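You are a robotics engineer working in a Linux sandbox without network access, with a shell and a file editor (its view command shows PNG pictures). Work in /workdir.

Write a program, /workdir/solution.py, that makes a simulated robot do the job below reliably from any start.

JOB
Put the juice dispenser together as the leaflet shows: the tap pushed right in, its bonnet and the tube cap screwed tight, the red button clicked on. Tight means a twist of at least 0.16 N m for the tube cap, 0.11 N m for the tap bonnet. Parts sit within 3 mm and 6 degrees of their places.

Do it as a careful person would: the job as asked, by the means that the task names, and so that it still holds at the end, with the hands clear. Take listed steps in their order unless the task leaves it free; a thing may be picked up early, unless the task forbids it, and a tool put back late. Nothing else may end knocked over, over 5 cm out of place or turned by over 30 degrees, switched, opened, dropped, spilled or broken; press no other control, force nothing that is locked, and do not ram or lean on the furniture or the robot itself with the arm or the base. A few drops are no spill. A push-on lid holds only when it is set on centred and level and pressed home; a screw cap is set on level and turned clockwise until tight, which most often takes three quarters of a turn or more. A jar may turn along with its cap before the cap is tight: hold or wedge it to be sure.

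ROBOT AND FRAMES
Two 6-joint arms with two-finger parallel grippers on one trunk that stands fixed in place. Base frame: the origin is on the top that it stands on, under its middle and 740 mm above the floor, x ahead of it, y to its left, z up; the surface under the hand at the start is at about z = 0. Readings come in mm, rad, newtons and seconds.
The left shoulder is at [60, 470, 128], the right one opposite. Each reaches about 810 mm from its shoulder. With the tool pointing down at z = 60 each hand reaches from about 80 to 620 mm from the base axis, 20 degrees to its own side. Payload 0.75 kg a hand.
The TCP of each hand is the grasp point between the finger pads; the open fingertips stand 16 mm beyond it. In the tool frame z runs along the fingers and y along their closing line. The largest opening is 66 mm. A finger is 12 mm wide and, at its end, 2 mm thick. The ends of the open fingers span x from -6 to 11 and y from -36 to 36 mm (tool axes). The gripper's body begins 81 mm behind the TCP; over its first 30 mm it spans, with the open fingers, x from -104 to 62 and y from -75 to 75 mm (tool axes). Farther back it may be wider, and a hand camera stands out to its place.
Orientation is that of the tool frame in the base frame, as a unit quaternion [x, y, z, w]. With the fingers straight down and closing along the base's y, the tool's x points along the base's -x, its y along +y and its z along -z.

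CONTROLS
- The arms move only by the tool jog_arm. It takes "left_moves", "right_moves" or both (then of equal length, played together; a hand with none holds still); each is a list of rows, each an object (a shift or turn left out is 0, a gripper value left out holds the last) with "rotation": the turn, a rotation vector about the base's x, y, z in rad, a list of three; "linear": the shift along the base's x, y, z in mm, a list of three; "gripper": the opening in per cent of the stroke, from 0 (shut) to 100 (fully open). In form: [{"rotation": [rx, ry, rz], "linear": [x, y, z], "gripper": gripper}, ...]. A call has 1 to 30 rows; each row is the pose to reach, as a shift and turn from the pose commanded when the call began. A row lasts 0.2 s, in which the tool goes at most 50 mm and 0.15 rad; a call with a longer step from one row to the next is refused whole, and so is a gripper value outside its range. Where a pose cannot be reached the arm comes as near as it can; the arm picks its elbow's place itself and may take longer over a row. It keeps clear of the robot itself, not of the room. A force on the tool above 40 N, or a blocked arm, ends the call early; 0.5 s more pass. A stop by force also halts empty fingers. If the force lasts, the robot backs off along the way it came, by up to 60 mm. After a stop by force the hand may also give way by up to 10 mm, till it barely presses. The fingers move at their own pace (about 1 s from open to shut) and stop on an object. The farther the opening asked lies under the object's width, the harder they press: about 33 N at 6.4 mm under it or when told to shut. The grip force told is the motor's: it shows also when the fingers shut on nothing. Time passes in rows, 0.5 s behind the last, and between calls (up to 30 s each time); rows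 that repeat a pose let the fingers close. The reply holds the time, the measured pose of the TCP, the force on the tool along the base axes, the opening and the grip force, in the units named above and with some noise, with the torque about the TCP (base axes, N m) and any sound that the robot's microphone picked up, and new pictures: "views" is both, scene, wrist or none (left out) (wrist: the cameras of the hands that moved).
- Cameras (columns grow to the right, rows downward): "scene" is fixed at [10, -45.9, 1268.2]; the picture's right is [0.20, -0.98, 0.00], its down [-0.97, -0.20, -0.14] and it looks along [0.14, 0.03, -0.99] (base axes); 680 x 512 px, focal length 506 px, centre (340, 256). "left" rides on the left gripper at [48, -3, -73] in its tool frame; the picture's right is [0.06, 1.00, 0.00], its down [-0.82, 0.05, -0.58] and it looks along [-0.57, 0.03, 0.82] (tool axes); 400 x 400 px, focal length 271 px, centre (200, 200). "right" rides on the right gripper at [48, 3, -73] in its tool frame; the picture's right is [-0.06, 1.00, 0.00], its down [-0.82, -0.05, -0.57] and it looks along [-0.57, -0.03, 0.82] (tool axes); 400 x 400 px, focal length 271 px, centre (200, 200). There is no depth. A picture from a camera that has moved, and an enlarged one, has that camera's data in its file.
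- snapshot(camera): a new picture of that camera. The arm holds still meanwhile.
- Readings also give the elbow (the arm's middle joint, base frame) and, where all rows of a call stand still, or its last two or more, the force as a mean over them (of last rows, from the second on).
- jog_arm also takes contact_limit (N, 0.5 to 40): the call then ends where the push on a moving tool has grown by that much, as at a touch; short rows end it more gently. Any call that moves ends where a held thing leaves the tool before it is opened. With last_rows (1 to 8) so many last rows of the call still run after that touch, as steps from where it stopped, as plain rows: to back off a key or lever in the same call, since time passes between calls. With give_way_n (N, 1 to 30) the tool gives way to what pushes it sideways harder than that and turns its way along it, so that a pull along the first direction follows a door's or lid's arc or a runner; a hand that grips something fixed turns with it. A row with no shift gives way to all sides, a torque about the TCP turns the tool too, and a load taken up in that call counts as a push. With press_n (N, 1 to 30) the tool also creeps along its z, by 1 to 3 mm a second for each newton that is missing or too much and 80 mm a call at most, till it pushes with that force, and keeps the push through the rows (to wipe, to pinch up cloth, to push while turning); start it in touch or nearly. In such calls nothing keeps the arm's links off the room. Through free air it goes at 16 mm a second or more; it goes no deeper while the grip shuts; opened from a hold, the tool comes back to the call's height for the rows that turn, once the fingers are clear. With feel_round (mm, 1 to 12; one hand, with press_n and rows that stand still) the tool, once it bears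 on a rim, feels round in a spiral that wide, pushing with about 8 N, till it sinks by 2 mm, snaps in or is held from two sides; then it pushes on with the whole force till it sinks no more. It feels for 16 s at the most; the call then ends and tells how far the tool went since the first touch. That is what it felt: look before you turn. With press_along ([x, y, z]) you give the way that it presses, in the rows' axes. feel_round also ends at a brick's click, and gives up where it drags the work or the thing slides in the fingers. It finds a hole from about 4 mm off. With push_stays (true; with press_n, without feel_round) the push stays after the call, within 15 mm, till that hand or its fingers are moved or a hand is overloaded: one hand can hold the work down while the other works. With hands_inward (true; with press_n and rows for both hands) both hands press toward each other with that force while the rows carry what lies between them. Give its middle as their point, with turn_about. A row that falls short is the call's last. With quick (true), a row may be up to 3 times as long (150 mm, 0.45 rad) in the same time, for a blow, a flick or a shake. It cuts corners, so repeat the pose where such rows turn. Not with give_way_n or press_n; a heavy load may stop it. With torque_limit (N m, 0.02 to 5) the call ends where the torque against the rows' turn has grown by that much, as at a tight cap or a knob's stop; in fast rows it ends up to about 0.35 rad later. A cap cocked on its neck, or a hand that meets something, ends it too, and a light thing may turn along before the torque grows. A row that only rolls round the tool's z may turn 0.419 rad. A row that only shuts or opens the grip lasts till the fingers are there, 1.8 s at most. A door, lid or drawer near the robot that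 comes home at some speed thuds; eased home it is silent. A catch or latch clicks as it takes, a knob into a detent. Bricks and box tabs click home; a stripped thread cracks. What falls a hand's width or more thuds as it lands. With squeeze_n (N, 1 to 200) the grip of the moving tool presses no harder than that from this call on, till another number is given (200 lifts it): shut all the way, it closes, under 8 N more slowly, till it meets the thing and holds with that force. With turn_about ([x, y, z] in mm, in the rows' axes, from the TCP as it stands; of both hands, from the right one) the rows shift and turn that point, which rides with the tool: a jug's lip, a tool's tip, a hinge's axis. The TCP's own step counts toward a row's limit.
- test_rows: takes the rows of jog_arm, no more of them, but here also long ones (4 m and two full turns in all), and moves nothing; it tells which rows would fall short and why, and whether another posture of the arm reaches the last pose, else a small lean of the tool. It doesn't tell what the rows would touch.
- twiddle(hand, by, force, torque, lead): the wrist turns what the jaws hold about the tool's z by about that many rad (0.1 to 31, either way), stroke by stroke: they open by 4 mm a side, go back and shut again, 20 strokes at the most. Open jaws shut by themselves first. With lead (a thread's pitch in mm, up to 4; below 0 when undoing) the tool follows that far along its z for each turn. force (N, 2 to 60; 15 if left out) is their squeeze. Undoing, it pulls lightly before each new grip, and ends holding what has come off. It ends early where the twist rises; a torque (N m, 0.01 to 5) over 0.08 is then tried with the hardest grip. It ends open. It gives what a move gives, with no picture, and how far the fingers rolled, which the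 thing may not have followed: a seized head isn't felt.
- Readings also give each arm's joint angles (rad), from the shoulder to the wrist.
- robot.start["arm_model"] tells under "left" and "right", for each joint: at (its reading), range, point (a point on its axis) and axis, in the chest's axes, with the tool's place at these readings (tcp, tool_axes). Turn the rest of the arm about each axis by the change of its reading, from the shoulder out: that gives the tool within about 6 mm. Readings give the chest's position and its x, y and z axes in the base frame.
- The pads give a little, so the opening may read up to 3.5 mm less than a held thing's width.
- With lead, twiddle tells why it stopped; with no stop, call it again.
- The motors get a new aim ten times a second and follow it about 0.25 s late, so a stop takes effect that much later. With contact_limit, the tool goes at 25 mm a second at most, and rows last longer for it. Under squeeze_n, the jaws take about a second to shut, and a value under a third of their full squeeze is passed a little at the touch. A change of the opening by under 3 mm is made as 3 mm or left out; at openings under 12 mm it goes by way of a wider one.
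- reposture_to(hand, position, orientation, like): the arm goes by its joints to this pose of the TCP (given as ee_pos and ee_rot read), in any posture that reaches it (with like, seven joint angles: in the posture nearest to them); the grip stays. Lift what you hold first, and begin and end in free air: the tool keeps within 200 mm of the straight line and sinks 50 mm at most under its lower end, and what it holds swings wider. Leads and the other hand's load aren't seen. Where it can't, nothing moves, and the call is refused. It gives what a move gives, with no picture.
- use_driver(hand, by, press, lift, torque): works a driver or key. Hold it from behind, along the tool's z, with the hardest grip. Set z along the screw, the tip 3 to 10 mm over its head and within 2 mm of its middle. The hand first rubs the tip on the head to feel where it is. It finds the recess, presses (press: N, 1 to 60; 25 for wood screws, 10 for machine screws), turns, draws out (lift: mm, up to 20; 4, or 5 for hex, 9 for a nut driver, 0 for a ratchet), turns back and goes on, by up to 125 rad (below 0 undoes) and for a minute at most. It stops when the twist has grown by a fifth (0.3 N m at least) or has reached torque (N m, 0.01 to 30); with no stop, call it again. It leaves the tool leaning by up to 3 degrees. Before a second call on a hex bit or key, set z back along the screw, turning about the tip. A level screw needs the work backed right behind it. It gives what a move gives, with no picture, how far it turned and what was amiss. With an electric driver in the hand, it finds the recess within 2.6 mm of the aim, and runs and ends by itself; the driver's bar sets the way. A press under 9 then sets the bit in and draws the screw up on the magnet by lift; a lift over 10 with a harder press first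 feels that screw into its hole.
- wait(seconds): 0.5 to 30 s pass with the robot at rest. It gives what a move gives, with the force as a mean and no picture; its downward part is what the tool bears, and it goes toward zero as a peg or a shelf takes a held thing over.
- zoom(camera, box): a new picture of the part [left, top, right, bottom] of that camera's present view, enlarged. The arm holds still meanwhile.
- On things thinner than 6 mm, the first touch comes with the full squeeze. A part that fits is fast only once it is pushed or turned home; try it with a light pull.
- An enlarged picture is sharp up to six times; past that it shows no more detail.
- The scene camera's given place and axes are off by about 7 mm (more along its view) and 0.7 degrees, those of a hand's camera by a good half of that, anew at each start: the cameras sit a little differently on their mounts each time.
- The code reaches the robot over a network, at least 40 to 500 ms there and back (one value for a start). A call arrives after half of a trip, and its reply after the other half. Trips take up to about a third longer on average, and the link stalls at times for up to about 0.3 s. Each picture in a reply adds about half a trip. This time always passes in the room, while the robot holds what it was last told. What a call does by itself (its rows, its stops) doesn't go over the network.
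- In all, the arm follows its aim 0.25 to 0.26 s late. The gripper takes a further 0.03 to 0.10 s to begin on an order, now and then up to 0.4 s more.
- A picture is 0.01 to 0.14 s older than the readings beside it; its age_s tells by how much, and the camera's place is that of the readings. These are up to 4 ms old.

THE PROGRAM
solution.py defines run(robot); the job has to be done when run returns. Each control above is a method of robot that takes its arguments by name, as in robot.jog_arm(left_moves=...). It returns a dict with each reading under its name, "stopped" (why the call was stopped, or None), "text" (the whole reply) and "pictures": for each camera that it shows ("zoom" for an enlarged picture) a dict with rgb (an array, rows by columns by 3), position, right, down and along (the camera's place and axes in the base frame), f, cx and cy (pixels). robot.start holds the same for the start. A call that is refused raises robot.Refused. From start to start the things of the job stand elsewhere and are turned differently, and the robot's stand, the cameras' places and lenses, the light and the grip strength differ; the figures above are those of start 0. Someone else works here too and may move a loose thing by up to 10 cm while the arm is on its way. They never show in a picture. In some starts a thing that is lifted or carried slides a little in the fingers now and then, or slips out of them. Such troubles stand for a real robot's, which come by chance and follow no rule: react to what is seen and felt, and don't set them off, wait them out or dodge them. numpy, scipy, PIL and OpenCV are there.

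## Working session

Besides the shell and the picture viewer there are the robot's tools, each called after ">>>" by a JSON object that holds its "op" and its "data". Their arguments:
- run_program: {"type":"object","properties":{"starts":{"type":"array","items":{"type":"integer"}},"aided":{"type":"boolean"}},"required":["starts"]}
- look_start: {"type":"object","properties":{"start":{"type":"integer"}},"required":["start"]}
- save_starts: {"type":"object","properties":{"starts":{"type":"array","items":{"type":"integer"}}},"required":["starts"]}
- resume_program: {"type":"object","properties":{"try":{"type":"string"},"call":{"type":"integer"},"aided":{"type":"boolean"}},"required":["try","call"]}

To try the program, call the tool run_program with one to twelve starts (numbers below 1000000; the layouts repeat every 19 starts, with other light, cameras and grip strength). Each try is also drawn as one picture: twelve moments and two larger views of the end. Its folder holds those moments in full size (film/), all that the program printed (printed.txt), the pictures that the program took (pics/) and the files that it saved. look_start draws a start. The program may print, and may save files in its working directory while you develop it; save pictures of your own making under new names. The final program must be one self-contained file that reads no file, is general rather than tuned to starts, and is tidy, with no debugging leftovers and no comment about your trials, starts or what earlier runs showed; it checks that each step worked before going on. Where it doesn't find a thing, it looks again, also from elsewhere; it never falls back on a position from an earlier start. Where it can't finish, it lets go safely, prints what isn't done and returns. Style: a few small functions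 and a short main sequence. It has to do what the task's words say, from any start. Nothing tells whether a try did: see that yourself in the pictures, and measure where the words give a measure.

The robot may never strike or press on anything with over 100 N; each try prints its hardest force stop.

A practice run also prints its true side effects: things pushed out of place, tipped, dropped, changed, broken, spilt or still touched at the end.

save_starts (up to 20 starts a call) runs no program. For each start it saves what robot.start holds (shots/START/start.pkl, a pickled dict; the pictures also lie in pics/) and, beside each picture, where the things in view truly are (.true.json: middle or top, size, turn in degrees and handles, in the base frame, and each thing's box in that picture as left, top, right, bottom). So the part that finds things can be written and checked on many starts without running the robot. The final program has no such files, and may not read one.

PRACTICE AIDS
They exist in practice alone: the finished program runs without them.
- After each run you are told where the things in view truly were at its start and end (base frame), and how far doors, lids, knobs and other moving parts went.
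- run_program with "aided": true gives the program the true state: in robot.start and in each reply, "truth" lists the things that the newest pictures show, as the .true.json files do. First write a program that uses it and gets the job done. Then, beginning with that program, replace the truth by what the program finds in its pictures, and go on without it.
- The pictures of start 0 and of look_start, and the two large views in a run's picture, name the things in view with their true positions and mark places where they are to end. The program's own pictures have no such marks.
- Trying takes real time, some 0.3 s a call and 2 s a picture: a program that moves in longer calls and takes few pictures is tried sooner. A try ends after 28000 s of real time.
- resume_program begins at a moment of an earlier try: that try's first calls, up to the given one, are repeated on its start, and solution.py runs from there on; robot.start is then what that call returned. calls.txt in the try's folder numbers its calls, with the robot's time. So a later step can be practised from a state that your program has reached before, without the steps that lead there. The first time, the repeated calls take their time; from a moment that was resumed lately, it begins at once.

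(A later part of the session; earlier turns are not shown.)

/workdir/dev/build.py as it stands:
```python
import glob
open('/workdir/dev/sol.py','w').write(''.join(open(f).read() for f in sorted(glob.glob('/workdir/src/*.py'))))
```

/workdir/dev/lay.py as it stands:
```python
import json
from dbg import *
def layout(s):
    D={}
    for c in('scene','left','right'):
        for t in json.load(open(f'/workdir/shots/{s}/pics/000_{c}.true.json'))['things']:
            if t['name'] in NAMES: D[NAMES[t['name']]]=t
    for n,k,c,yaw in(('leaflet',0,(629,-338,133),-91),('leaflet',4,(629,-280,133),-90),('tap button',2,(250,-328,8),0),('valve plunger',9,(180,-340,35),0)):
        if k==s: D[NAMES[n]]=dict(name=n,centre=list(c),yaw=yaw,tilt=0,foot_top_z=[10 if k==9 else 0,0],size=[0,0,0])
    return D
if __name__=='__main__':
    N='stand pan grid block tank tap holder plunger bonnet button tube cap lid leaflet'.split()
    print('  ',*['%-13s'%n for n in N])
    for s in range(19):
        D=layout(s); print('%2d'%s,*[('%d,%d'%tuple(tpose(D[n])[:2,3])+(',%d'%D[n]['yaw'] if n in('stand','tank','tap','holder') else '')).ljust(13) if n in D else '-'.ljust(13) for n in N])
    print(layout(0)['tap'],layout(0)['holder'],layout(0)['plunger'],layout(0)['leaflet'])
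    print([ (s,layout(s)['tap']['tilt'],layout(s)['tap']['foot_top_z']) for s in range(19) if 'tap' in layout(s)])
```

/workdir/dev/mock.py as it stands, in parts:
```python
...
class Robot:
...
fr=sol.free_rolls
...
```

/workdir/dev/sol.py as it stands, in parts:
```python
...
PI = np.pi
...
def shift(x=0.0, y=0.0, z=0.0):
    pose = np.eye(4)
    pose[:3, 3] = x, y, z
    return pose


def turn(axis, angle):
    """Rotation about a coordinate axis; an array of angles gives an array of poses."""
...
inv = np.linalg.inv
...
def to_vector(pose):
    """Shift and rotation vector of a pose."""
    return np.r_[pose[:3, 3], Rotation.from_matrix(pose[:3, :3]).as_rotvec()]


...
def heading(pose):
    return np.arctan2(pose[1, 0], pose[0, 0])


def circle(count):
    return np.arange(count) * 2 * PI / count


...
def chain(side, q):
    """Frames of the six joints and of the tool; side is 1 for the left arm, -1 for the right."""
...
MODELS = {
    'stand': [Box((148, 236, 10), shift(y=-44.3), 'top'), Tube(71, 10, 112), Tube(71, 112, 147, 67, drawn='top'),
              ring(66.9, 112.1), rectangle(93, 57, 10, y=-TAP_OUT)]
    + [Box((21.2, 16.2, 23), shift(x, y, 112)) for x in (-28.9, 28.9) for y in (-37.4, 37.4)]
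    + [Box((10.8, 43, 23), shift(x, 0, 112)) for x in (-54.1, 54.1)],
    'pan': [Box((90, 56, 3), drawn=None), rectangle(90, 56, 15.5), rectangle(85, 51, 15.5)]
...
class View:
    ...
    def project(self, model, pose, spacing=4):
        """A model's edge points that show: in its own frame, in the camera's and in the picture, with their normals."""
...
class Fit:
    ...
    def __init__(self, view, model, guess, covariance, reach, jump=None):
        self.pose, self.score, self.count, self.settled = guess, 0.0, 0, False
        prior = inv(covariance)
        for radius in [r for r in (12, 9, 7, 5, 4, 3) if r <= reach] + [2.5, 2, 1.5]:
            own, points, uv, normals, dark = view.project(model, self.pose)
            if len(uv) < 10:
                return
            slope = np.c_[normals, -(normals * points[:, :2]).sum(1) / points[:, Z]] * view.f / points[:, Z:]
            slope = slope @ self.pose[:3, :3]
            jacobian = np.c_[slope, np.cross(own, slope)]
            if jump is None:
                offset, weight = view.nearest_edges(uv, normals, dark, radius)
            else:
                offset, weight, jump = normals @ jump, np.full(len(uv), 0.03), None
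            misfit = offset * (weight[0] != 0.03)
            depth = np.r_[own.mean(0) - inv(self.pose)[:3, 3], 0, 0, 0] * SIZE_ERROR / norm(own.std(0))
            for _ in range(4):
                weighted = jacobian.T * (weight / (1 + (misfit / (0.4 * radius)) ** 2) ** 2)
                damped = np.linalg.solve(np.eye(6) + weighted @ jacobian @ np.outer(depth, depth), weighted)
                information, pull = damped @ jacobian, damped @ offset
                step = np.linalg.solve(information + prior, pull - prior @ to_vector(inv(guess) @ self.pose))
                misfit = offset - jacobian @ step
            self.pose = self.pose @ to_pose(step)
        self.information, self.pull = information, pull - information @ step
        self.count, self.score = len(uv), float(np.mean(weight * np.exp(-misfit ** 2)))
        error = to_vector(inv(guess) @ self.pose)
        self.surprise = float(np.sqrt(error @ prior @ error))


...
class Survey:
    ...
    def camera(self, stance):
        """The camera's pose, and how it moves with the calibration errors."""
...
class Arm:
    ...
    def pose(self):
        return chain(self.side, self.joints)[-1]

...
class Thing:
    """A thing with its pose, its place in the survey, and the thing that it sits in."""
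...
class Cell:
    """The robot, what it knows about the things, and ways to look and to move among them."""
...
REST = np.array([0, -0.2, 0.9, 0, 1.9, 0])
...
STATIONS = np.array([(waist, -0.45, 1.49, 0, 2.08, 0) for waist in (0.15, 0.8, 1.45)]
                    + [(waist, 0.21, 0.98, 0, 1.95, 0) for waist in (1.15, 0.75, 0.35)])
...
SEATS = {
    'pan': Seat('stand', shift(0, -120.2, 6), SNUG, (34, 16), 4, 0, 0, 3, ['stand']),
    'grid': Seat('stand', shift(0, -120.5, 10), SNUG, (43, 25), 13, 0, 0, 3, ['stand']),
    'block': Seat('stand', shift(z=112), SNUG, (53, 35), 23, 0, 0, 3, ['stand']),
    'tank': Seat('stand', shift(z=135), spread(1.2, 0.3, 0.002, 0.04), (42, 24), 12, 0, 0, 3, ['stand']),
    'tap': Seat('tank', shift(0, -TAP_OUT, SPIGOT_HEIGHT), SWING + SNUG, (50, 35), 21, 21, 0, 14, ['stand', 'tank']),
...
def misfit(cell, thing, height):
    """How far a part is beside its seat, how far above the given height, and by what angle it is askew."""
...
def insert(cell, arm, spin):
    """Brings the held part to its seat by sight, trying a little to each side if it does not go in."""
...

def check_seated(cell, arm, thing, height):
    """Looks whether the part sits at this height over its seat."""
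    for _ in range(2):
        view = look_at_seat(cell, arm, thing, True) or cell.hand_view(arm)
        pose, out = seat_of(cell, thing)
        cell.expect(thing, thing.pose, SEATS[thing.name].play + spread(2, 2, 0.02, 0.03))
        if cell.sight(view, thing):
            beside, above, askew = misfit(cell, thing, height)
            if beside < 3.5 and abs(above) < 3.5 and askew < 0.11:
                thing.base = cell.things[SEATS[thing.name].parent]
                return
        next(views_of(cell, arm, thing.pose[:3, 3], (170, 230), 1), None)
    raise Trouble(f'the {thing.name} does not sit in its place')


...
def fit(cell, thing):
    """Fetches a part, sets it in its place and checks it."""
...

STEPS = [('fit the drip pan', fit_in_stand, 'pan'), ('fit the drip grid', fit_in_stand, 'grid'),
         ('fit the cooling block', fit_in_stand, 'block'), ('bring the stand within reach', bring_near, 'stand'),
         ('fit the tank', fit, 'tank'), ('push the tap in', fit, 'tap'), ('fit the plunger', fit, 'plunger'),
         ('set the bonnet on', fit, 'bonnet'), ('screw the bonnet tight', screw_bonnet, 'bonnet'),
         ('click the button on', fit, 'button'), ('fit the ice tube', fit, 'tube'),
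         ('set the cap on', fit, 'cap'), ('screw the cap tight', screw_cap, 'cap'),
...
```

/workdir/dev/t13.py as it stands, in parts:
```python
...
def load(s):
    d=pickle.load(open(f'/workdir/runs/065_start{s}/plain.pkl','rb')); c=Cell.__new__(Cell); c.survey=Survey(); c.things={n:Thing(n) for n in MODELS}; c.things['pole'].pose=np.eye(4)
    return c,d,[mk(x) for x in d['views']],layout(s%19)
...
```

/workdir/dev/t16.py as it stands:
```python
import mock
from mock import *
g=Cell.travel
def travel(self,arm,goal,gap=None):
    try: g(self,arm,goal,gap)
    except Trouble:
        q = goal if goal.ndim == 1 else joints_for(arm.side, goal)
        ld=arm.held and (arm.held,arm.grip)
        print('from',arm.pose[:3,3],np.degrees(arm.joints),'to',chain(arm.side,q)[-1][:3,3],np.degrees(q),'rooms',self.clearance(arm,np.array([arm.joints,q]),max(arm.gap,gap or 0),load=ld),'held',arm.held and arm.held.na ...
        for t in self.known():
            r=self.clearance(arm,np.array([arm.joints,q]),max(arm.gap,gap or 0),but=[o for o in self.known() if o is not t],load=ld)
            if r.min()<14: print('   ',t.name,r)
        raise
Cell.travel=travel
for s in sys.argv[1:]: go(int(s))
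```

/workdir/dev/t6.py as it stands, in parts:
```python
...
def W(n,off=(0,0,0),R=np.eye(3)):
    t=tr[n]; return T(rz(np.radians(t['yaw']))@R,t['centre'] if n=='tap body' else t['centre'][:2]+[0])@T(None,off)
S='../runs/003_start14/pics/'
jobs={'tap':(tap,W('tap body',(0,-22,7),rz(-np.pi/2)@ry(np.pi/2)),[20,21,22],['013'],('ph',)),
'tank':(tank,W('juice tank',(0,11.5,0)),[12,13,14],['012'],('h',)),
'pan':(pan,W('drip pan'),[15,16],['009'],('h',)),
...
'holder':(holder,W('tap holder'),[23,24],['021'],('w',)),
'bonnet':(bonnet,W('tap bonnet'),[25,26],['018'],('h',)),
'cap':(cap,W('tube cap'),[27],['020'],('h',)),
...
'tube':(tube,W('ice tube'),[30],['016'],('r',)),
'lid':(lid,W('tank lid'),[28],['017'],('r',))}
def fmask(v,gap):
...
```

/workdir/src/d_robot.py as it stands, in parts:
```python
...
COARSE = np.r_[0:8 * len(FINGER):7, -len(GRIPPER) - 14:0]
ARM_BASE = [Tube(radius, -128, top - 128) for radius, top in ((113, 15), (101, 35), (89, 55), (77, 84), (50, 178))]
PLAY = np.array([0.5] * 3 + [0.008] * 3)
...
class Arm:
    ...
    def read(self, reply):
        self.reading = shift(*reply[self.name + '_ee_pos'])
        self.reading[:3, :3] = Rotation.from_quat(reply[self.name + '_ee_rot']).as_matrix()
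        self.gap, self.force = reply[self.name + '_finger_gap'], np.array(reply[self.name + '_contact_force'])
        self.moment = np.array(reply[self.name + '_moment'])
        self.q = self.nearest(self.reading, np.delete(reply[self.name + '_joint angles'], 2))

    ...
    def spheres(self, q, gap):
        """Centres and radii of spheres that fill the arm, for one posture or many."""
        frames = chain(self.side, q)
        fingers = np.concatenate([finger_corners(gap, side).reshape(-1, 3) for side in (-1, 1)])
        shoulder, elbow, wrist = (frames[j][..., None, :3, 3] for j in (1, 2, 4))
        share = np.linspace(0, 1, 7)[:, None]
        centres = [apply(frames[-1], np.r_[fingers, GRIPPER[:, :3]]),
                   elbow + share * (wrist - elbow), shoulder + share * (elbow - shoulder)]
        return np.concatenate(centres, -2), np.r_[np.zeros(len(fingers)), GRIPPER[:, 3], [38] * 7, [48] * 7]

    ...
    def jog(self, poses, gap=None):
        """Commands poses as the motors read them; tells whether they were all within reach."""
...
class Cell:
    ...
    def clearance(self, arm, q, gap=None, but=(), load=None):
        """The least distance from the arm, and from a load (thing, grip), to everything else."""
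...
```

```bash
cd /workdir/src; sed -i 's/((113, 15), (101, 35), (89, 55), (77, 84), (50, 178))/((105, 15), (96, 35), (86, 55), (77, 84), (50, 178))/' d_robot.py; cd ../dev; python3 build.py; (timeout 250 python3 t16.py 1 | cut -c1-600) & (timeout 250 python3 t16.py 11 | cut -c1-600); wait; cat fits.py showlog.py; cat ../solution.py | head -30; ls ../runs | tail -3; ls ../runs/064*
```

```text
1 31s pan:r lean 32 q6 93 sl 0.50 | grid:r lean 32 q6 -83 sl 0.57 | block:l lean 24 q6 153 sl 0.27 | d d d | tank:l lean 16 q6 142 sl 0.45 | tap:r lean 16 ->(100,-100) tap:l lean 8 q6 108 sl 0.43 | plunger:r lean 16 q6 143 sl 0.37 | bonnet:r lean 16 q6 -151 sl 0.31 | rolls 120..31 | button:r lean 24 q6 -147 sl 0.37 | tube:r lean 40 q6 153 sl 0.26 | cap:r lean 32 q6 -147 sl 0.37 | rolls 160..-160 | rolls 120..31 | lid:r lean 40 q6 -142 sl 0.42 |
11 32s pan:l lean 32 q6 106 sl 0.40 | grid:l lean 32 q6 113 sl 0.43 | block:l lean 24 q6 130 sl 0.56 | d d | tank:l lean 8 q6 -16 sl 0.50 | tap:r lean 0 ->(80,-160) tap:l lean 24 q6 74 sl 0.30 | plunger:r lean 16 q6 136 sl 0.45 | bonnet:r lean 16 q6 -147 sl 0.38 | rolls 126..40 | button:r lean 16 q6 145 sl 0.41 | tube:r lean 40 q6 -153 sl 0.27 | cap:r lean 32 q6 -147 sl 0.38 | rolls 160..-160 | rolls 126..40 | lid:r lean 40 q6 142 sl 0.40 |
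import sys,glob,cv2,numpy as np
run,idx=sys.argv[1],eval(sys.argv[2]); cols=int(sys.argv[3]) if len(sys.argv)>3 else 3; size=int(sys.argv[4]) if len(sys.argv)>4 else 500
run=sorted(glob.glob('/workdir/runs/*'+run+'*'))[-1]
ims=[]
for i in idx:
    f=glob.glob(run+'/fit/%03d_*'%i)
    if not f: continue
    im=cv2.imread(f[0]); h,w=im.shape[:2]; im=im[:,(w-h)//2:(w+h)//2] if w>h and len(sys.argv)<6 else im
    im=cv2.resize(im,(size*im.shape[1]//im.shape[0],size),interpolation=cv2.INTER_AREA); cv2.putText(im,f[0].split('/')[-1][:-4],(3,size-6),0,.5,(0,255,255),1,cv2.LINE_AA); ims.append(im)
w=max(i.shape[1] for i in ims); ims=[np.pad(i,((0,0),(0,w-i.shape[1]),(0,0))) for i in ims]; cols=min(cols,len(ims))
while len(ims)%cols: ims.append(ims[0]*0)
cv2.imwrite('/workdir/pics/a.png',np.vstack([np.hstack(ims[i:i+cols]) for i in range(0,len(ims),cols)]))
import sys,pickle
from vis0 import *
def show(run,idx,name='a',cols=4,scale=1.2,gamma=.7):
    log=pickle.load(open(run+'/log.pkl','rb')); ims=[]
    for i in idx:
        l=log[i]; im=cv2.resize(((l['pic']['rgb']/255.)**gamma*255).astype(np.uint8),None,fx=scale,fy=scale,interpolation=cv2.INTER_CUBIC)
        cv2.putText(im,f"{i} {l['cam']} {l['tag']}",(3,14),0,.5,(255,0,255)); ims.append(im)
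    save(name,ims,cols)
if __name__=='__main__':
    log=pickle.load(open(sys.argv[1]+'/log.pkl','rb')); print([(i,l['tag'],l['pic']['rgb'].shape[0],round(l['pic']['f'])) for i,l in enumerate(log)])
    show(sys.argv[1],eval(sys.argv[2]),sys.argv[3],int(sys.argv[4]),float(sys.argv[5]))
import sys; sys.path.insert(0,'/workdir/dev')
from dbg import *
import dbg
from lay import layout
REST=np.array([0,-.2,.9,0,1.9,0])
def run(robot):
    S.keep=False; c=Cell(robot); T=c.things; D=layout(int(os.getcwd().split('start')[-1])%19)
    for arm in c.arms: arm.follow([np.r_[arm.joints[0],REST[1:]],REST])
    scene=View(c.call('snapshot',camera='scene')['pictures']['scene']); views=[]
    for arm in c.arms:
        for q1,far in((.2,1),(.8,1),(1.35,1),(1.35,0),(.8,0),(.2,0)):
            r=arm.follow([np.array([q1,-.2,.9,0,2.05,0] if far else [q1,-.45,1.49,0,2.08,0])]); views.append(c.hand_view(arm))
            if r: print(r)
        arm.follow([REST])
    for n in('stand','leaflet'):
        M=shift(15,-15)@tpose(D[n]); c.expect(T[n],M,spread(25,.3,.003,.06))
    T['tank'].pose=tpose(D['tank']); T['tube'].pose=tpose(D['tube'])
    for v in views:
        if v.shows(apply(c.survey.predict(v,T['stand'].place)[0],surface_points('stand'))).mean()>.5: log(c.sight(v,T['stand']))
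    n=len(c.survey.sightings)
    for arm in c.arms: calibrate(c,arm); c.travel(arm,REST)
    c.robot=c.reply=None
    for v in [scene]+views+[s[0] for s in c.survey.sightings]: v.maps=None
    pickle.dump((c,scene,views,n),open('survey.pkl','wb'))
065_start53
065_start54
065_start55
../runs/064_start29:
calls.txt
film
film.png
pics
printed.txt
scene.pkl
solution.py

../runs/064_start30:
calls.txt
film
film.png
pics
printed.txt
scene.pkl
solution.py

../runs/064_start31:
calls.txt
film
film.png
pics
printed.txt
scene.pkl
solution.py

../runs/064_start32:
calls.txt
film
film.png
pics
printed.txt
scene.pkl
solution.py

../runs/064_start33:
calls.txt
film
film.png
pics
printed.txt
scene.pkl
solution.py

../runs/064_start34:
calls.txt
film
film.png
pics
printed.txt
scene.pkl
solution.py

../runs/064_start35:
calls.txt
film
film.png
pics
printed.txt
scene.pkl
solution.py

../runs/064_start36:
calls.txt
film
film.png
pics
printed.txt
scene.pkl
solution.py

../runs/064_start37:
calls.txt
film
film.png
pics
printed.txt
scene.pkl
solution.py
```

```bash
cd /workdir/dev; cp dbg.py dbg_old.py; cat > dbg.py <<'E'
import sys,pickle,time,os,traceback; sys.path.insert(0,'/workdir/dev')
import numpy as np, cv2, sol
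from sol import *
np.set_printoptions(precision=1,suppress=True,linewidth=220)
NAMES={'dispenser stand':'stand','drip pan':'pan','drip grid':'grid','cooling block':'block','juice tank':'tank','tap body':'tap','valve plunger':'plunger','ice tube':'tube','tank lid':'lid','tap bonnet':'bonnet','tap button':'button','tube cap':'cap','tap holder':'holder','leaflet':'leaflet'}
class S: keep=False; calls=0; n=0; truth={}; log=None; t0=time.time(); cell=None; quiet=0; depth=0; t=0; step=0; last=''
def log(*a):
    if S.log is None: S.log=open('log.txt','a')
    print(*a,file=S.log,flush=True)
def tpose(t):
    n=NAMES[t['name']]; M=shift(*t['centre'])@turn(Z,np.radians(t['yaw']))
    if n=='tap': return M@(turn(Z,-PI/2)@turn(Y,PI/2) if t['tilt']>45 else np.eye(4))@shift(0,-22,4.3)
    M[2,3]=t['foot_top_z'][0] if t['tilt']<1 else t['centre'][2]-t['size'][2]/2
    return M@shift(y={'stand':44.3,'tank':11.3}.get(n,0))
def note(reply):
    for t in reply.get('truth') or []:
        if t['name'] in NAMES: S.truth[NAMES[t['name']]]=t
def vec(M):
    v=to_vector(M); return np.r_[v[:3],np.degrees(v[3:])]
def overlay(view,model,pose,text='',scale=1.5):
    im=cv2.resize(((view.rgb/255.)**.7*255).astype(np.uint8),None,fx=scale,fy=scale,interpolation=cv2.INTER_CUBIC)
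    own,pts,uv,n,_=view.project(model,pose,5)
    for u,v in (uv+.5)*scale-.5: cv2.circle(im,(int(round(u*8)),int(round(v*8))),7,(0,255,0),-1,cv2.LINE_AA,3)
    cv2.putText(im,text,(3,16),0,.55,(255,0,255),1,cv2.LINE_AA); return im
def dump(im,name=''):
    os.makedirs('fit',exist_ok=True); cv2.imwrite('fit/%03d_%s.jpg'%(S.n,name),im[...,::-1],[1,85]); S.n+=1
def wrap(cls,name,after):
    f=getattr(cls,name)
    def g(*a,**k):
        r=f(*a,**k); after(r,*a,**k); return r
    setattr(cls,name,g)
def on_call(r,cell,control,**k):
    S.calls+=1; note(r); S.cell=cell; S.t=r.get('time_s',S.t)
    extra=' / '.join(l for l in r['text'].split('\n') if l.strip() and not l.startswith(('left_','right_','chest','time_s','truth','pictures')) and 'joints allow a turn' not in l)
    if control in('snapshot','zoom'): log('   . #%d'%S.calls,control,k['camera']); return
    arms=[a for a in cell.arms if a.name+'_moves' in k or k.get('hand')==a.name] or cell.arms
    for a in arms:
        rows=k.get(a.name+'_moves',[])
        log('   . #%d t%.0f'%(S.calls,S.t),control[:4],a.name[0],len(rows),'g%.0f'%(rows[0]['gripper']*.66) if rows and 'gripper' in rows[0] else '',a.pose[:3,3],'F',a.force.round(),'M',a.moment.tolist(),'gap',a.gap,{x:y for x,y in k.items() if 'moves' not in x} or '')
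    if r.get('stopped') or extra: log('  !! #%d'%S.calls,'STOP:',r.get('stopped'),'|',extra[:400])
def report(kind,ok,cell,view,thing,fit,guess):
    W=cell.survey.camera(view.stance)[0]@fit.pose; e=''
    if thing.name in S.truth:
        Tp=tpose(S.truth[thing.name]); e='vs truth %s'%(vec(inv(Tp)@W) if not thing.round else np.r_[W[:3,3]-Tp[:3,3],np.degrees(W[:2,2]),S.truth[thing.name]['tilt']])
    log('  fit %d %s %s %s %s score %.2f n %d sur %.1f moved'%(S.n,kind,'ok' if ok else 'FAIL','lr'[view.stance.side<0],thing.name,fit.score,fit.count,getattr(fit,'surprise',-1)),vec(inv(guess)@fit.pose),e)
    if S.keep:
        os.makedirs('fit',exist_ok=True); pickle.dump(dict(name=thing.name,rgb=view.rgb,f=view.f,centre=view.centre,mask=view.mask.astype(bool),blockers=[(next(n for n in MODELS if MODELS[n] is m),p) for m,p in view.blockers],guess=guess,cov=S.fits[0][2],pose=fit.pose,camera=cell.survey.camera(view.stance)[0],truth=S.truth.get(thing.name),held=kind=='held'),open('fit/p%03d_%s.pkl'%(S.n,thing.name),'wb'))
    dump(overlay(view,thing.model,fit.pose,'%d %s %s %.2f'%(S.n,kind,thing.name,fit.score),1.5),thing.name)
def trace(mod,name):
    f=getattr(mod,name)
    def g(*a,**k):
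        log('%s> %s'%('-'*S.depth,name),*[x.name for x in a if hasattr(x,'name')],'#%d t%.0f real %.0f'%(S.calls,S.t,time.time()-S.t0)); S.depth+=1
        try: r=f(*a,**k)
        except Trouble as e:
            if S.last is not e: log('XXXX',name,'raised:',e,[fr.name for fr in traceback.extract_tb(e.__traceback__) if fr.name!='g'][:8]); S.last=e
            raise
        finally: S.depth-=1
        if isinstance(r,(bool,np.bool_)): log('%s< %s'%('-'*S.depth,name),r)
        return r
    setattr(mod,name,g)
def truth(cell,*names):
    for n in names:
        if n in S.truth:
            t=S.truth[n]; par=SEATS[n].parent if n in SEATS else None
            log('  TRUTH',n,t['centre'],'yaw',t['yaw'],'tilt',t['tilt'],t['foot_top_z'],'in seat',vec(inv(tpose(S.truth[par])@SEATS[n].place)@tpose(t)) if par in S.truth else '')
def checkpoint(cell,name):
    robot,cell.robot=cell.robot,None
    for a in cell.arms: a.lens.maps=None; a.lens.blockers=[]
    pickle.dump((cell,S.calls,S.truth),open(name+'.pkl','wb')); cell.robot=robot
    log('CHECKPOINT',name,'call',S.calls)
def restore(robot,path):
    cell,S.calls,S.truth=pickle.load(open('/workdir/runs/'+path+'.pkl','rb')); cell.robot=robot; S.cell=cell
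    for t in cell.things.values():
        new=Thing(t.name); new.__dict__.update({k:v for k,v in t.__dict__.items() if k not in('model','handle')}); t.__dict__.update(new.__dict__)
    return cell
def install():
    wrap(Cell,'call',on_call); S.fits=[]
    wrap(Cell,'match',lambda fit,cell,view,thing,guess,cov: S.fits.append((fit,guess,cov)))
    sight,held=Cell.sight,Cell.sight_held
    def s1(cell,view,thing,*a,**k):
        S.fits=[]; ok=sight(cell,view,thing,*a,**k)
        if S.fits: report('rest',ok,cell,view,thing,*S.fits[-1][:2])
        return ok
    def s2(cell,view,arm,*a,**k):
        S.fits=[]; ok=held(cell,view,arm,*a,**k)
        if S.fits: report('held',ok,cell,view,arm.held,max(S.fits,key=lambda f:f[0].score-.03*[g[0] for g in S.fits].index(f[0]))[0],S.fits[0][1])
        return ok
    Cell.sight,Cell.sight_held=s1,s2
    def on_search(r,cell,views,things):
        for t in things:
            if t.pose is None: log('  search',t.name,'MISSING'); continue
            e=t.pose[:3,3]-tpose(S.truth[t.name])[:3,3] if t.name in S.truth else ''
            log('  search',t.name,t.pose[:3,3],'yaw %.0f'%np.degrees(heading(t.pose)),'err',e)
    wrap(sol,'search',on_search)
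    wrap(sol,'check_seated',lambda r,cell,arm,thing,h: (log('  misfit',np.array(sol.misfit(cell,thing,h))*(1,1,57.3)),truth(cell,thing.name)))
    for n in S.TRACE.split():
        if hasattr(sol,n): trace(sol,n)
S.TRACE='look_around station_views search find calibrate pick release put_down move move_aside fetch enter insert check_seated brace withdraw drag straddle regrip leave tighten wedge recover'
def drive(robot,resume=None,stop=99):
    install(); note(robot.start); first=0
    if resume:
        cell=restore(robot,resume); first=int(resume.split('ck')[-1]); sol.Cell=lambda r: cell
        if first>=0: sol.look_around=lambda c: None
    def stepper(k,text,action):
        def act(cell,thing):
            if S.step<=k and S.depth==0: checkpoint(cell,'ck%d'%k); S.step=k+1
            log('=== STEP',k,text,'#%d t%.0f real %.0f'%(S.calls,S.t,time.time()-S.t0))
            return action(cell,thing)
        return act
    sol.STEPS=[(t,stepper(k,t,a),n) for k,(t,a,n) in enumerate(sol.STEPS)][first:stop]
    try: sol.run(robot)
    except Exception: log(traceback.format_exc()); print(traceback.format_exc()[-600:]); raise
    if S.cell: checkpoint(S.cell,'ck%d'%min(stop,first+len(sol.STEPS)))
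    log('END #%d t%.0f real %.0f'%(S.calls,S.t,time.time()-S.t0))
E
cp ../solution.py old_solution_collect.py
cat > ../solution.py <<'E'
import sys; sys.path.insert(0,'/workdir/dev')
from dbg import *
def run(robot):
    S.keep=True; drive(robot,stop=5)
E
sed -i 's/^import importlib.*$//' mock.py; df -h /workdir | tail -1; du -sh /workdir/runs
```

```text
/dev/vda        252G  3.1G   79G   4% /
1.6G	/workdir/runs
```

>>> {"op": "run_program", "data": {"starts": [3,4,9,16], "aided": true}}

```text
start 3: the program ran to its end; ended at 17 s after 8 calls; force stops 0; side effects: none; picture: runs/066_start3/film.png
truly, at the start (base frame, mm): dispenser stand middle [339.0, 8.0, 74.0], turned 96.0 degrees; drip pan middle [345.0, 457.0, 8.0], turned 34.0 degrees; drip grid middle [269.0, 258.0, 11.0], turned 147.0 degrees; cooling block middle [218.0, 457.0, 11.0], turned 135.0 degrees; juice tank middle [517.0, 222.0, 60.0], turned 47.0 degrees; tap body middle [86.0, -99.0, 12.0], turned -109.0 degrees; valve plunger middle [247.0, -249.0, 35.0], turned -85.0 degrees; ice tube middle [440.0, -158.0, 60.0], turned -175.0 degrees; tank lid middle [396.0, -374.0, 24.0], turned -4.0 degrees; tap bonnet middle [170.0, -170.0, 8.0], turned -52.0 degrees; tap button middle [154.0, -333.0, 8.0], turned 81.0 degrees; tube cap middle [387.0, -258.0, 8.0], turned -176.0 degrees; tap holder middle [265.0, -213.0, 14.0], turned -85.0 degrees; leaflet middle [629.0, -250.0, 133.0], turned -90.0 degrees
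truly, at the end (base frame, mm): dispenser stand middle [339.0, 8.0, 74.0], turned 96.0 degrees; drip pan middle [345.0, 457.0, 8.0], turned 34.0 degrees; drip grid middle [269.0, 258.0, 11.0], turned 147.0 degrees; cooling block middle [218.0, 457.0, 11.0], turned 135.0 degrees; juice tank middle [517.0, 222.0, 60.0], turned 47.0 degrees; tap body middle [86.0, -99.0, 12.0], turned -109.0 degrees; valve plunger middle [247.0, -249.0, 35.0], turned -85.0 degrees; ice tube middle [440.0, -158.0, 60.0], turned -175.0 degrees; tank lid middle [396.0, -374.0, 24.0], turned -4.0 degrees; tap bonnet middle [170.0, -170.0, 8.0], turned -52.0 degrees; tap button middle [154.0, -333.0, 8.0], turned 81.0 degrees; tube cap middle [387.0, -258.0, 8.0], turned -176.0 degrees
Stopped: the stand is nowhere to be seen. Not done: fit the drip pan, fit the drip grid, fit the cooling block, bring the stand within reach, fit the tank

start 4: the program ran to its end; ended at 18 s after 8 calls; force stops 0; side effects: none; picture: runs/066_start4/film.png
truly, at the start (base frame, mm): dispenser stand middle [368.0, -1.0, 74.0], turned -88.0 degrees; drip pan middle [385.0, 202.0, 8.0], turned 166.0 degrees; drip grid middle [227.0, 157.0, 11.0], turned 66.0 degrees; cooling block middle [277.0, 345.0, 11.0], turned -179.0 degrees; juice tank middle [602.0, 241.0, 60.0], turned 60.0 degrees; tap body middle [175.0, -41.0, 12.0], turned -152.0 degrees; valve plunger middle [221.0, -271.0, 35.0], turned -77.0 degrees; ice tube middle [456.0, -172.0, 60.0], turned -8.0 degrees; tank lid middle [398.0, -418.0, 24.0], turned 69.0 degrees; tap bonnet middle [331.0, -133.0, 8.0], turned 47.0 degrees; tap button middle [165.0, -341.0, 8.0], turned 96.0 degrees; tube cap middle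 [338.0, -248.0, 8.0], turned 111.0 degrees; tap holder middle [234.0, -232.0, 14.0], turned -77.0 degrees
truly, at the end (base frame, mm): dispenser stand middle [368.0, -1.0, 74.0], turned -88.0 degrees; drip pan middle [385.0, 202.0, 8.0], turned 166.0 degrees; drip grid middle [227.0, 157.0, 11.0], turned 66.0 degrees; cooling block middle [277.0, 345.0, 11.0], turned -179.0 degrees; juice tank middle [602.0, 241.0, 60.0], turned 60.0 degrees; tap body middle [175.0, -41.0, 12.0], turned -152.0 degrees; valve plunger middle [221.0, -271.0, 35.0], turned -77.0 degrees; ice tube middle [456.0, -172.0, 60.0], turned -8.0 degrees; tank lid middle [398.0, -418.0, 24.0], turned 69.0 degrees; tap bonnet middle [331.0, -133.0, 8.0], turned 47.0 degrees; tap button middle [165.0, -341.0, 8.0], turned 96.0 degrees; tube cap middle [338.0, -248.0, 8.0], turned 111.0 degrees
Stopped: the stand is nowhere to be seen. Not done: fit the drip pan, fit the drip grid, fit the cooling block, bring the stand within reach, fit the tank

start 9: the program ran to its end; ended at 13 s after 8 calls; force stops 0; side effects: none; picture: runs/066_start9/film.png
truly, at the start (base frame, mm): dispenser stand middle [295.0, -62.0, 74.0], turned -89.0 degrees; drip pan middle [46.0, 238.0, 8.0], turned 130.0 degrees; drip grid middle [105.0, 54.0, 11.0], turned 44.0 degrees; cooling block middle [336.0, 100.0, 11.0], turned -166.0 degrees; juice tank middle [494.0, 173.0, 60.0], turned 16.0 degrees; tap body middle [194.0, -188.0, 12.0], turned -42.0 degrees; ice tube middle [378.0, -204.0, 60.0], turned -68.0 degrees; tank lid middle [362.0, -339.0, 24.0], turned -29.0 degrees; tap bonnet middle [67.0, -216.0, 8.0], turned -176.0 degrees; tap button middle [63.0, -315.0,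 8.0], turned -7.0 degrees; tube cap middle [303.0, -183.0, 8.0], turned -98.0 degrees; tap holder middle [205.0, -308.0, 14.0], turned -98.0 degrees; leaflet middle [579.0, -330.0, 133.0], turned -90.0 degrees
truly, at the end (base frame, mm): dispenser stand middle [295.0, -62.0, 74.0], turned -89.0 degrees; drip pan middle [46.0, 238.0, 8.0], turned 130.0 degrees; drip grid middle [105.0, 54.0, 11.0], turned 44.0 degrees; cooling block middle [336.0, 100.0, 11.0], turned -166.0 degrees; juice tank middle [494.0, 173.0, 60.0], turned 16.0 degrees; tap body middle [194.0, -188.0, 12.0], turned -42.0 degrees; ice tube middle [378.0, -204.0, 60.0], turned -68.0 degrees; tank lid middle [362.0, -339.0, 24.0], turned -29.0 degrees; tap bonnet middle [67.0, -216.0, 8.0], turned -176.0 degrees; tap button middle [63.0, -315.0, 8.0], turned -7.0 degrees; tube cap middle [303.0, -183.0, 8.0], turned -98.0 degrees
Stopped: the stand is nowhere to be seen. Not done: fit the drip pan, fit the drip grid, fit the cooling block, bring the stand within reach, fit the tank

start 16: the program ran to its end; ended at 19 s after 8 calls; force stops 0; side effects: none; picture: runs/066_start16/film.png
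truly, at the start (base frame, mm): dispenser stand middle [215.0, -18.0, 74.0], turned -103.0 degrees; drip pan middle [481.0, 12.0, 8.0], turned -77.0 degrees; drip grid middle [195.0, 154.0, 11.0], turned 150.0 degrees; cooling block middle [174.0, 347.0, 11.0], turned -171.0 degrees; juice tank middle [375.0, 314.0, 60.0], turned -27.0 degrees; tap body middle [367.0, -488.0, 12.0], turned 29.0 degrees; valve plunger middle [135.0, -342.0, 35.0], turned -112.0 degrees; ice tube middle [467.0, -103.0, 60.0], turned -118.0 degrees; tank lid middle [360.0, -320.0, 24.0], turned -101.0 degrees; tap bonnet middle [168.0, -184.0, 8.0], turned 80.0 degrees; tap button middle [185.0, -425.0, 8.0], turned -87.0 degrees; tube cap middle [336.0, -194.0, 8.0], turned -1.0 degrees; tap holder middle [167.0, -317.0, 14.0], turned -112.0 degrees; leaflet middle [565.0, -388.0, 133.0], turned -90.0 degrees
truly, at the end (base frame, mm): dispenser stand middle [215.0, -18.0, 74.0], turned -103.0 degrees; drip pan middle [481.0, 12.0, 8.0], turned -77.0 degrees; drip grid middle [195.0, 154.0, 11.0], turned 150.0 degrees; cooling block middle [174.0, 347.0, 11.0], turned -171.0 degrees; juice tank middle [375.0, 314.0, 60.0], turned -27.0 degrees; tap body middle [367.0, -488.0, 12.0], turned 29.0 degrees; valve plunger middle [135.0, -342.0, 35.0], turned -112.0 degrees; ice tube middle [467.0, -103.0, 60.0], turned -118.0 degrees; tank lid middle [360.0, -320.0, 24.0], turned -101.0 degrees; tap bonnet middle [168.0, -184.0, 8.0], turned 80.0 degrees; tap button middle [185.0, -425.0, 8.0], turned -87.0 degrees; tube cap middle [336.0, -194.0, 8.0], turned -1.0 degrees
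Stopped: the stand is nowhere to be seen. Not done: fit the drip pan, fit the drip grid, fit the cooling block, bring the stand within reach, fit the tank
```

```bash
cd /workdir/src; python3 - <<'E'
p='d_robot.py'; s=open(p).read()
s=s.replace("shoulder + share * (elbow - shoulder)]","elbow + 0.55 * share * (shoulder - elbow)]")
open(p,'w').write(s)
E
cd ../dev; python3 build.py; python3 - <<'E'
from mock import *
c=Cell(Robot())
for a in c.arms: a.jog([chain(a.side,REST)[-1]])
print([c.clearance(a,STATIONS,66) for a in c.arms])
E
```

```text
[array([83.2, 83.2, 83.2, 76.4, 76.4, 76.4]), array([83.2, 83.2, 83.2, 76.4, 76.4, 76.4])]
```

>>> {"op": "run_program", "data": {"starts": [3,4,9,16], "aided": true}}

```text
start 3: the program ran to its end; ended at 455 s after 215 calls; force stops 0; side effects: jd grid is still touched; picture: runs/067_start3/film.png
truly, at the start (base frame, mm): dispenser stand middle [339.0, 8.0, 74.0], turned 96.0 degrees; drip pan middle [345.0, 457.0, 8.0], turned 34.0 degrees; drip grid middle [269.0, 258.0, 11.0], turned 147.0 degrees; cooling block middle [218.0, 457.0, 11.0], turned 135.0 degrees; juice tank middle [517.0, 222.0, 60.0], turned 47.0 degrees; tap body middle [86.0, -99.0, 12.0], turned -109.0 degrees; valve plunger middle [247.0, -249.0, 35.0], turned -85.0 degrees; ice tube middle [440.0, -158.0, 60.0], turned -175.0 degrees; tank lid middle [396.0, -374.0, 24.0], turned -4.0 degrees; tap bonnet middle [170.0, -170.0, 8.0], turned -52.0 degrees; tap button middle [154.0, -333.0, 8.0], turned 81.0 degrees; tube cap middle [387.0, -258.0, 8.0], turned -176.0 degrees; tap holder middle [265.0, -213.0, 14.0], turned -85.0 degrees; leaflet middle [629.0, -250.0, 133.0], turned -90.0 degrees
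truly, at the end (base frame, mm): dispenser stand middle [339.0, 8.0, 74.0], turned 96.0 degrees; drip pan middle [416.0, 16.0, 14.0], turned 96.0 degrees; drip grid middle [268.0, 256.0, 56.0], turned 0.0 degrees; cooling block middle [218.0, 457.0, 11.0], turned 135.0 degrees; juice tank middle [517.0, 222.0, 60.0], turned 47.0 degrees; tap body middle [86.0, -99.0, 12.0], turned -109.0 degrees; valve plunger middle [247.0, -249.0, 35.0], turned -85.0 degrees; ice tube middle [440.0, -158.0, 60.0], turned -175.0 degrees; tank lid middle [396.0, -374.0, 24.0], turned -4.0 degrees; tap bonnet middle [170.0, -170.0, 8.0], turned -52.0 degrees; tap button middle [154.0, -333.0, 8.0], turned 81.0 degrees; tube cap middle [387.0, -258.0, 8.0], turned -176.0 degrees
pan: the pan is not where it was; trying again
grid: the left arm cannot reach its goal; trying again
grid: the left arm cannot reach its goal; trying again
grid: the left arm cannot reach its goal; trying again
Stopped: the left arm cannot reach its goal. Not done: fit the drip grid, fit the cooling block, bring the stand within reach, fit the tank

start 4: the program ran to its end; ended at 2588 s after 697 calls; force stops 0; side effects: none; picture: runs/067_start4/film.png
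truly, at the start (base frame, mm): dispenser stand middle [368.0, -1.0, 74.0], turned -88.0 degrees; drip pan middle [385.0, 202.0, 8.0], turned 166.0 degrees; drip grid middle [227.0, 157.0, 11.0], turned 66.0 degrees; cooling block middle [277.0, 345.0, 11.0], turned -179.0 degrees; juice tank middle [602.0, 241.0, 60.0], turned 60.0 degrees; tap body middle [175.0, -41.0, 12.0], turned -152.0 degrees; valve plunger middle [221.0, -271.0, 35.0], turned -77.0 degrees; ice tube middle [456.0, -172.0, 60.0], turned -8.0 degrees; tank lid middle [398.0, -418.0, 24.0], turned 69.0 degrees; tap bonnet middle [331.0, -133.0, 8.0], turned 47.0 degrees; tap button middle [165.0, -341.0, 8.0], turned 96.0 degrees; tube cap middle [338.0, -248.0, 8.0], turned 111.0 degrees; tap holder middle [234.0, -232.0, 14.0], turned -77.0 degrees
truly, at the end (base frame, mm): dispenser stand middle [368.0, -1.0, 74.0], turned -88.0 degrees; drip pan middle [300.0, -4.0, 18.0], turned 88.0 degrees; drip grid middle [298.0, -5.0, 24.0], turned -92.0 degrees; cooling block middle [277.0, 345.0, 11.0], turned -179.0 degrees; juice tank middle [602.0, 241.0, 60.0], turned 60.0 degrees; tap body middle [175.0, -41.0, 12.0], turned -152.0 degrees; valve plunger middle [221.0, -271.0, 35.0], turned -77.0 degrees; ice tube middle [456.0, -172.0, 60.0], turned -8.0 degrees; tank lid middle [398.0, -418.0, 24.0], turned 69.0 degrees; tap bonnet middle [331.0, -133.0, 8.0], turned 47.0 degrees; tap button middle [165.0, -341.0, 8.0], turned 96.0 degrees; tap holder middle [234.0, -232.0, 14.0], turned -77.0 degrees; leaflet middle [629.0, -280.0, 133.0], turned -90.0 degrees
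grid: the grid does not sit in its place; trying again
grid: no arm can move the grid as needed; trying again
grid: no arm can move the grid as needed; trying again
grid: no arm can move the grid as needed; trying again
stand: the grid is not where it was; trying again
grid: the grid is not where it was; trying again
grid: the grid is not where it was; trying again
grid: the grid is not where it was; trying again
stand: no arm can move the grid as needed; trying again
grid: no arm can move the grid as needed; trying again
grid: no arm can move the grid as needed; trying again
grid: no arm can move the grid as needed; trying again
stand: no arm can move the grid as needed; trying again
grid: no arm can move the grid as needed; trying again
grid: no arm can move the grid as needed; trying again
grid: the grid is not where it was; trying again
grid: no arm can move the grid as needed; trying again
grid: the grid is not where it was; trying again
grid: the grid is not where it was; trying again
grid: the grid is not where it was; trying again
grid: the grid is not where it was; trying again
stand: no arm can move the grid as needed; trying again
grid: no arm can move the grid as needed; trying again
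grid: the grid is not where it was; trying again
grid: no arm can move the grid as needed; trying again
stand: the grid is not where it was; trying again
grid: the grid is not where it was; trying again
grid: the grid is not where it was; trying again
grid: no arm can move the grid as needed; trying again
stand: no arm can move the grid as needed; trying again
grid: no arm can move the grid as needed; trying again
grid: the grid is not where it was; trying again
grid: no arm can move the grid as needed; trying again
Stopped: the grid is not where it was. Not done: fit the drip grid, fit the cooling block, bring the stand within reach, fit the tank

start 9: the program ran to its end; ended at 3254 s after 830 calls; force stops 0; side effects: none; picture: runs/067_start9/film.png
truly, at the start (base frame, mm): dispenser stand middle [295.0, -62.0, 74.0], turned -89.0 degrees; drip pan middle [46.0, 238.0, 8.0], turned 130.0 degrees; drip grid middle [105.0, 54.0, 11.0], turned 44.0 degrees; cooling block middle [336.0, 100.0, 11.0], turned -166.0 degrees; juice tank middle [494.0, 173.0, 60.0], turned 16.0 degrees; tap body middle [194.0, -188.0, 12.0], turned -42.0 degrees; ice tube middle [378.0, -204.0, 60.0], turned -68.0 degrees; tank lid middle [362.0, -339.0, 24.0], turned -29.0 degrees; tap bonnet middle [67.0, -216.0, 8.0], turned -176.0 degrees; tap button middle [63.0, -315.0, 8.0], turned -7.0 degrees; tube cap middle [303.0, -183.0, 8.0], turned -98.0 degrees; tap holder middle [205.0, -308.0, 14.0], turned -98.0 degrees; leaflet middle [579.0, -330.0, 133.0], turned -90.0 degrees
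truly, at the end (base frame, mm): dispenser stand middle [295.0, -62.0, 74.0], turned -89.0 degrees; drip pan middle [222.0, -61.0, 20.0], turned -89.0 degrees; drip grid middle [105.0, 54.0, 11.0], turned 44.0 degrees; cooling block middle [336.0, 100.0, 11.0], turned -166.0 degrees; juice tank middle [494.0, 173.0, 60.0], turned 16.0 degrees; tap body middle [194.0, -188.0, 12.0], turned -42.0 degrees; ice tube middle [378.0, -204.0, 60.0], turned -68.0 degrees; tank lid middle [362.0, -339.0, 24.0], turned -29.0 degrees; tap bonnet middle [67.0, -216.0, 8.0], turned -176.0 degrees; tap button middle [63.0, -315.0, 8.0], turned -7.0 degrees; tube cap middle [303.0, -183.0, 8.0], turned -98.0 degrees
no arm can move the pan as needed; trying again
pan: no arm can move the pan as needed; trying again
pan: no arm can move the pan as needed; trying again
pan: no arm can move the pan as needed; trying again
stand: no arm can move the pan as needed; trying again
pan: no arm can move the pan as needed; trying again
pan: no arm can move the pan as needed; trying again
pan: no arm can move the pan as needed; trying again
stand: no arm can move the pan as needed; trying again
pan: no arm can move the pan as needed; trying again
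pan: no arm can move the pan as needed; trying again
pan: no arm can move the pan as needed; trying again
pan: no arm can move the pan as needed; trying again
pan: no arm can move the pan as needed; trying again
pan: no arm can move the pan as needed; trying again
pan: no arm can move the pan as needed; trying again
stand: no arm can move the pan as needed; trying again
pan: no arm can move the pan as needed; trying again
pan: no arm can move the pan as needed; trying again
pan: no arm can move the pan as needed; trying again
stand: no arm can move the pan as needed; trying again
pan: no arm can move the pan as needed; trying again
pan: no arm can move the pan as needed; trying again
pan: no arm can move the pan as needed; trying again
stand: no arm can move the pan as needed; trying again
pan: no arm can move the pan as needed; trying again
pan: no arm can move the pan as needed; trying again
pan: no arm can move the pan as needed; trying again
pan: no arm can move the pan as needed; trying again
pan: no arm can move the pan as needed; trying again
pan: no arm can move the pan as needed; trying again
pan: no arm can move the pan as needed; trying again
stand: no arm can move the pan as needed; trying again
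pan: no arm can move the pan as needed; trying again
pan: no arm can move the pan as needed; trying again
pan: no arm can move the pan as needed; trying again
stand: no arm can move the pan as needed; trying again
pan: no arm can move the pan as needed; trying again
pan: no arm can move the pan as needed; trying again
pan: no arm can move the pan as needed; trying again
stand: no arm can move the pan as needed; trying again
pan: no arm can move the pan as needed; trying again
pan: no arm can move the pan as needed; trying again
pan: no arm can move the pan as needed; trying again
Stopped: no arm can move the pan as needed. Not done: fit the drip pan, fit the drip grid, fit the cooling block, bring the stand within reach, fit the tank

start 16: the program ran to its end; ended at 3325 s after 837 calls; force stops 0; side effects: none; picture: runs/067_start16/film.png
truly, at the start (base frame, mm): dispenser stand middle [215.0, -18.0, 74.0], turned -103.0 degrees; drip pan middle [481.0, 12.0, 8.0], turned -77.0 degrees; drip grid middle [195.0, 154.0, 11.0], turned 150.0 degrees; cooling block middle [174.0, 347.0, 11.0], turned -171.0 degrees; juice tank middle [375.0, 314.0, 60.0], turned -27.0 degrees; tap body middle [367.0, -488.0, 12.0], turned 29.0 degrees; valve plunger middle [135.0, -342.0, 35.0], turned -112.0 degrees; ice tube middle [467.0, -103.0, 60.0], turned -118.0 degrees; tank lid middle [360.0, -320.0, 24.0], turned -101.0 degrees; tap bonnet middle [168.0, -184.0, 8.0], turned 80.0 degrees; tap button middle [185.0, -425.0, 8.0], turned -87.0 degrees; tube cap middle [336.0, -194.0, 8.0], turned -1.0 degrees; tap holder middle [167.0, -317.0, 14.0], turned -112.0 degrees; leaflet middle [565.0, -388.0, 133.0], turned -90.0 degrees
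truly, at the end (base frame, mm): dispenser stand middle [215.0, -18.0, 74.0], turned -103.0 degrees; drip pan middle [147.0, -5.0, 20.0], turned -103.0 degrees; drip grid middle [195.0, 154.0, 11.0], turned 150.0 degrees; cooling block middle [174.0, 347.0, 11.0], turned -171.0 degrees; juice tank middle [375.0, 314.0, 60.0], turned -27.0 degrees; tap body middle [367.0, -488.0, 12.0], turned 29.0 degrees; valve plunger middle [135.0, -342.0, 35.0], turned -112.0 degrees; ice tube middle [467.0, -103.0, 60.0], turned -118.0 degrees; tank lid middle [360.0, -320.0, 24.0], turned -101.0 degrees; tap bonnet middle [168.0, -184.0, 8.0], turned 80.0 degrees; tap button middle [185.0, -425.0, 8.0], turned -87.0 degrees; tube cap middle [336.0, -194.0, 8.0], turned -1.0 degrees
no arm can move the pan as needed; trying again
pan: no arm can move the pan as needed; trying again
pan: no arm can move the pan as needed; trying again
pan: no arm can move the pan as needed; trying again
stand: no arm can move the pan as needed; trying again
pan: no arm can move the pan as needed; trying again
pan: no arm can move the pan as needed; trying again
pan: no arm can move the pan as needed; trying again
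stand: no arm can move the pan as needed; trying again
pan: no arm can move the pan as needed; trying again
pan: no arm can move the pan as needed; trying again
pan: no arm can move the pan as needed; trying again
pan: no arm can move the pan as needed; trying again
pan: no arm can move the pan as needed; trying again
pan: no arm can move the pan as needed; trying again
pan: no arm can move the pan as needed; trying again
stand: no arm can move the pan as needed; trying again
pan: no arm can move the pan as needed; trying again
pan: no arm can move the pan as needed; trying again
pan: no arm can move the pan as needed; trying again
stand: no arm can move the pan as needed; trying again
pan: no arm can move the pan as needed; trying again
pan: no arm can move the pan as needed; trying again
pan: no arm can move the pan as needed; trying again
stand: no arm can move the pan as needed; trying again
pan: no arm can move the pan as needed; trying again
pan: no arm can move the pan as needed; trying again
pan: no arm can move the pan as needed; trying again
pan: no arm can move the pan as needed; trying again
pan: no arm can move the pan as needed; trying again
pan: no arm can move the pan as needed; trying again
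pan: no arm can move the pan as needed; trying again
stand: no arm can move the pan as needed; trying again
pan: no arm can move the pan as needed; trying again
pan: no arm can move the pan as needed; trying again
pan: no arm can move the pan as needed; trying again
stand: no arm can move the pan as needed; trying again
pan: no arm can move the pan as needed; trying again
pan: no arm can move the pan as needed; trying again
pan: no arm can move the pan as needed; trying again
stand: no arm can move the pan as needed; trying again
pan: no arm can move the pan as needed; trying again
pan: no arm can move the pan as needed; trying again
pan: no arm can move the pan as needed; trying again
Stopped: no arm can move the pan as needed. Not done: fit the drip pan, fit the drip grid, fit the cooling block, bring the stand within reach, fit the tank
```

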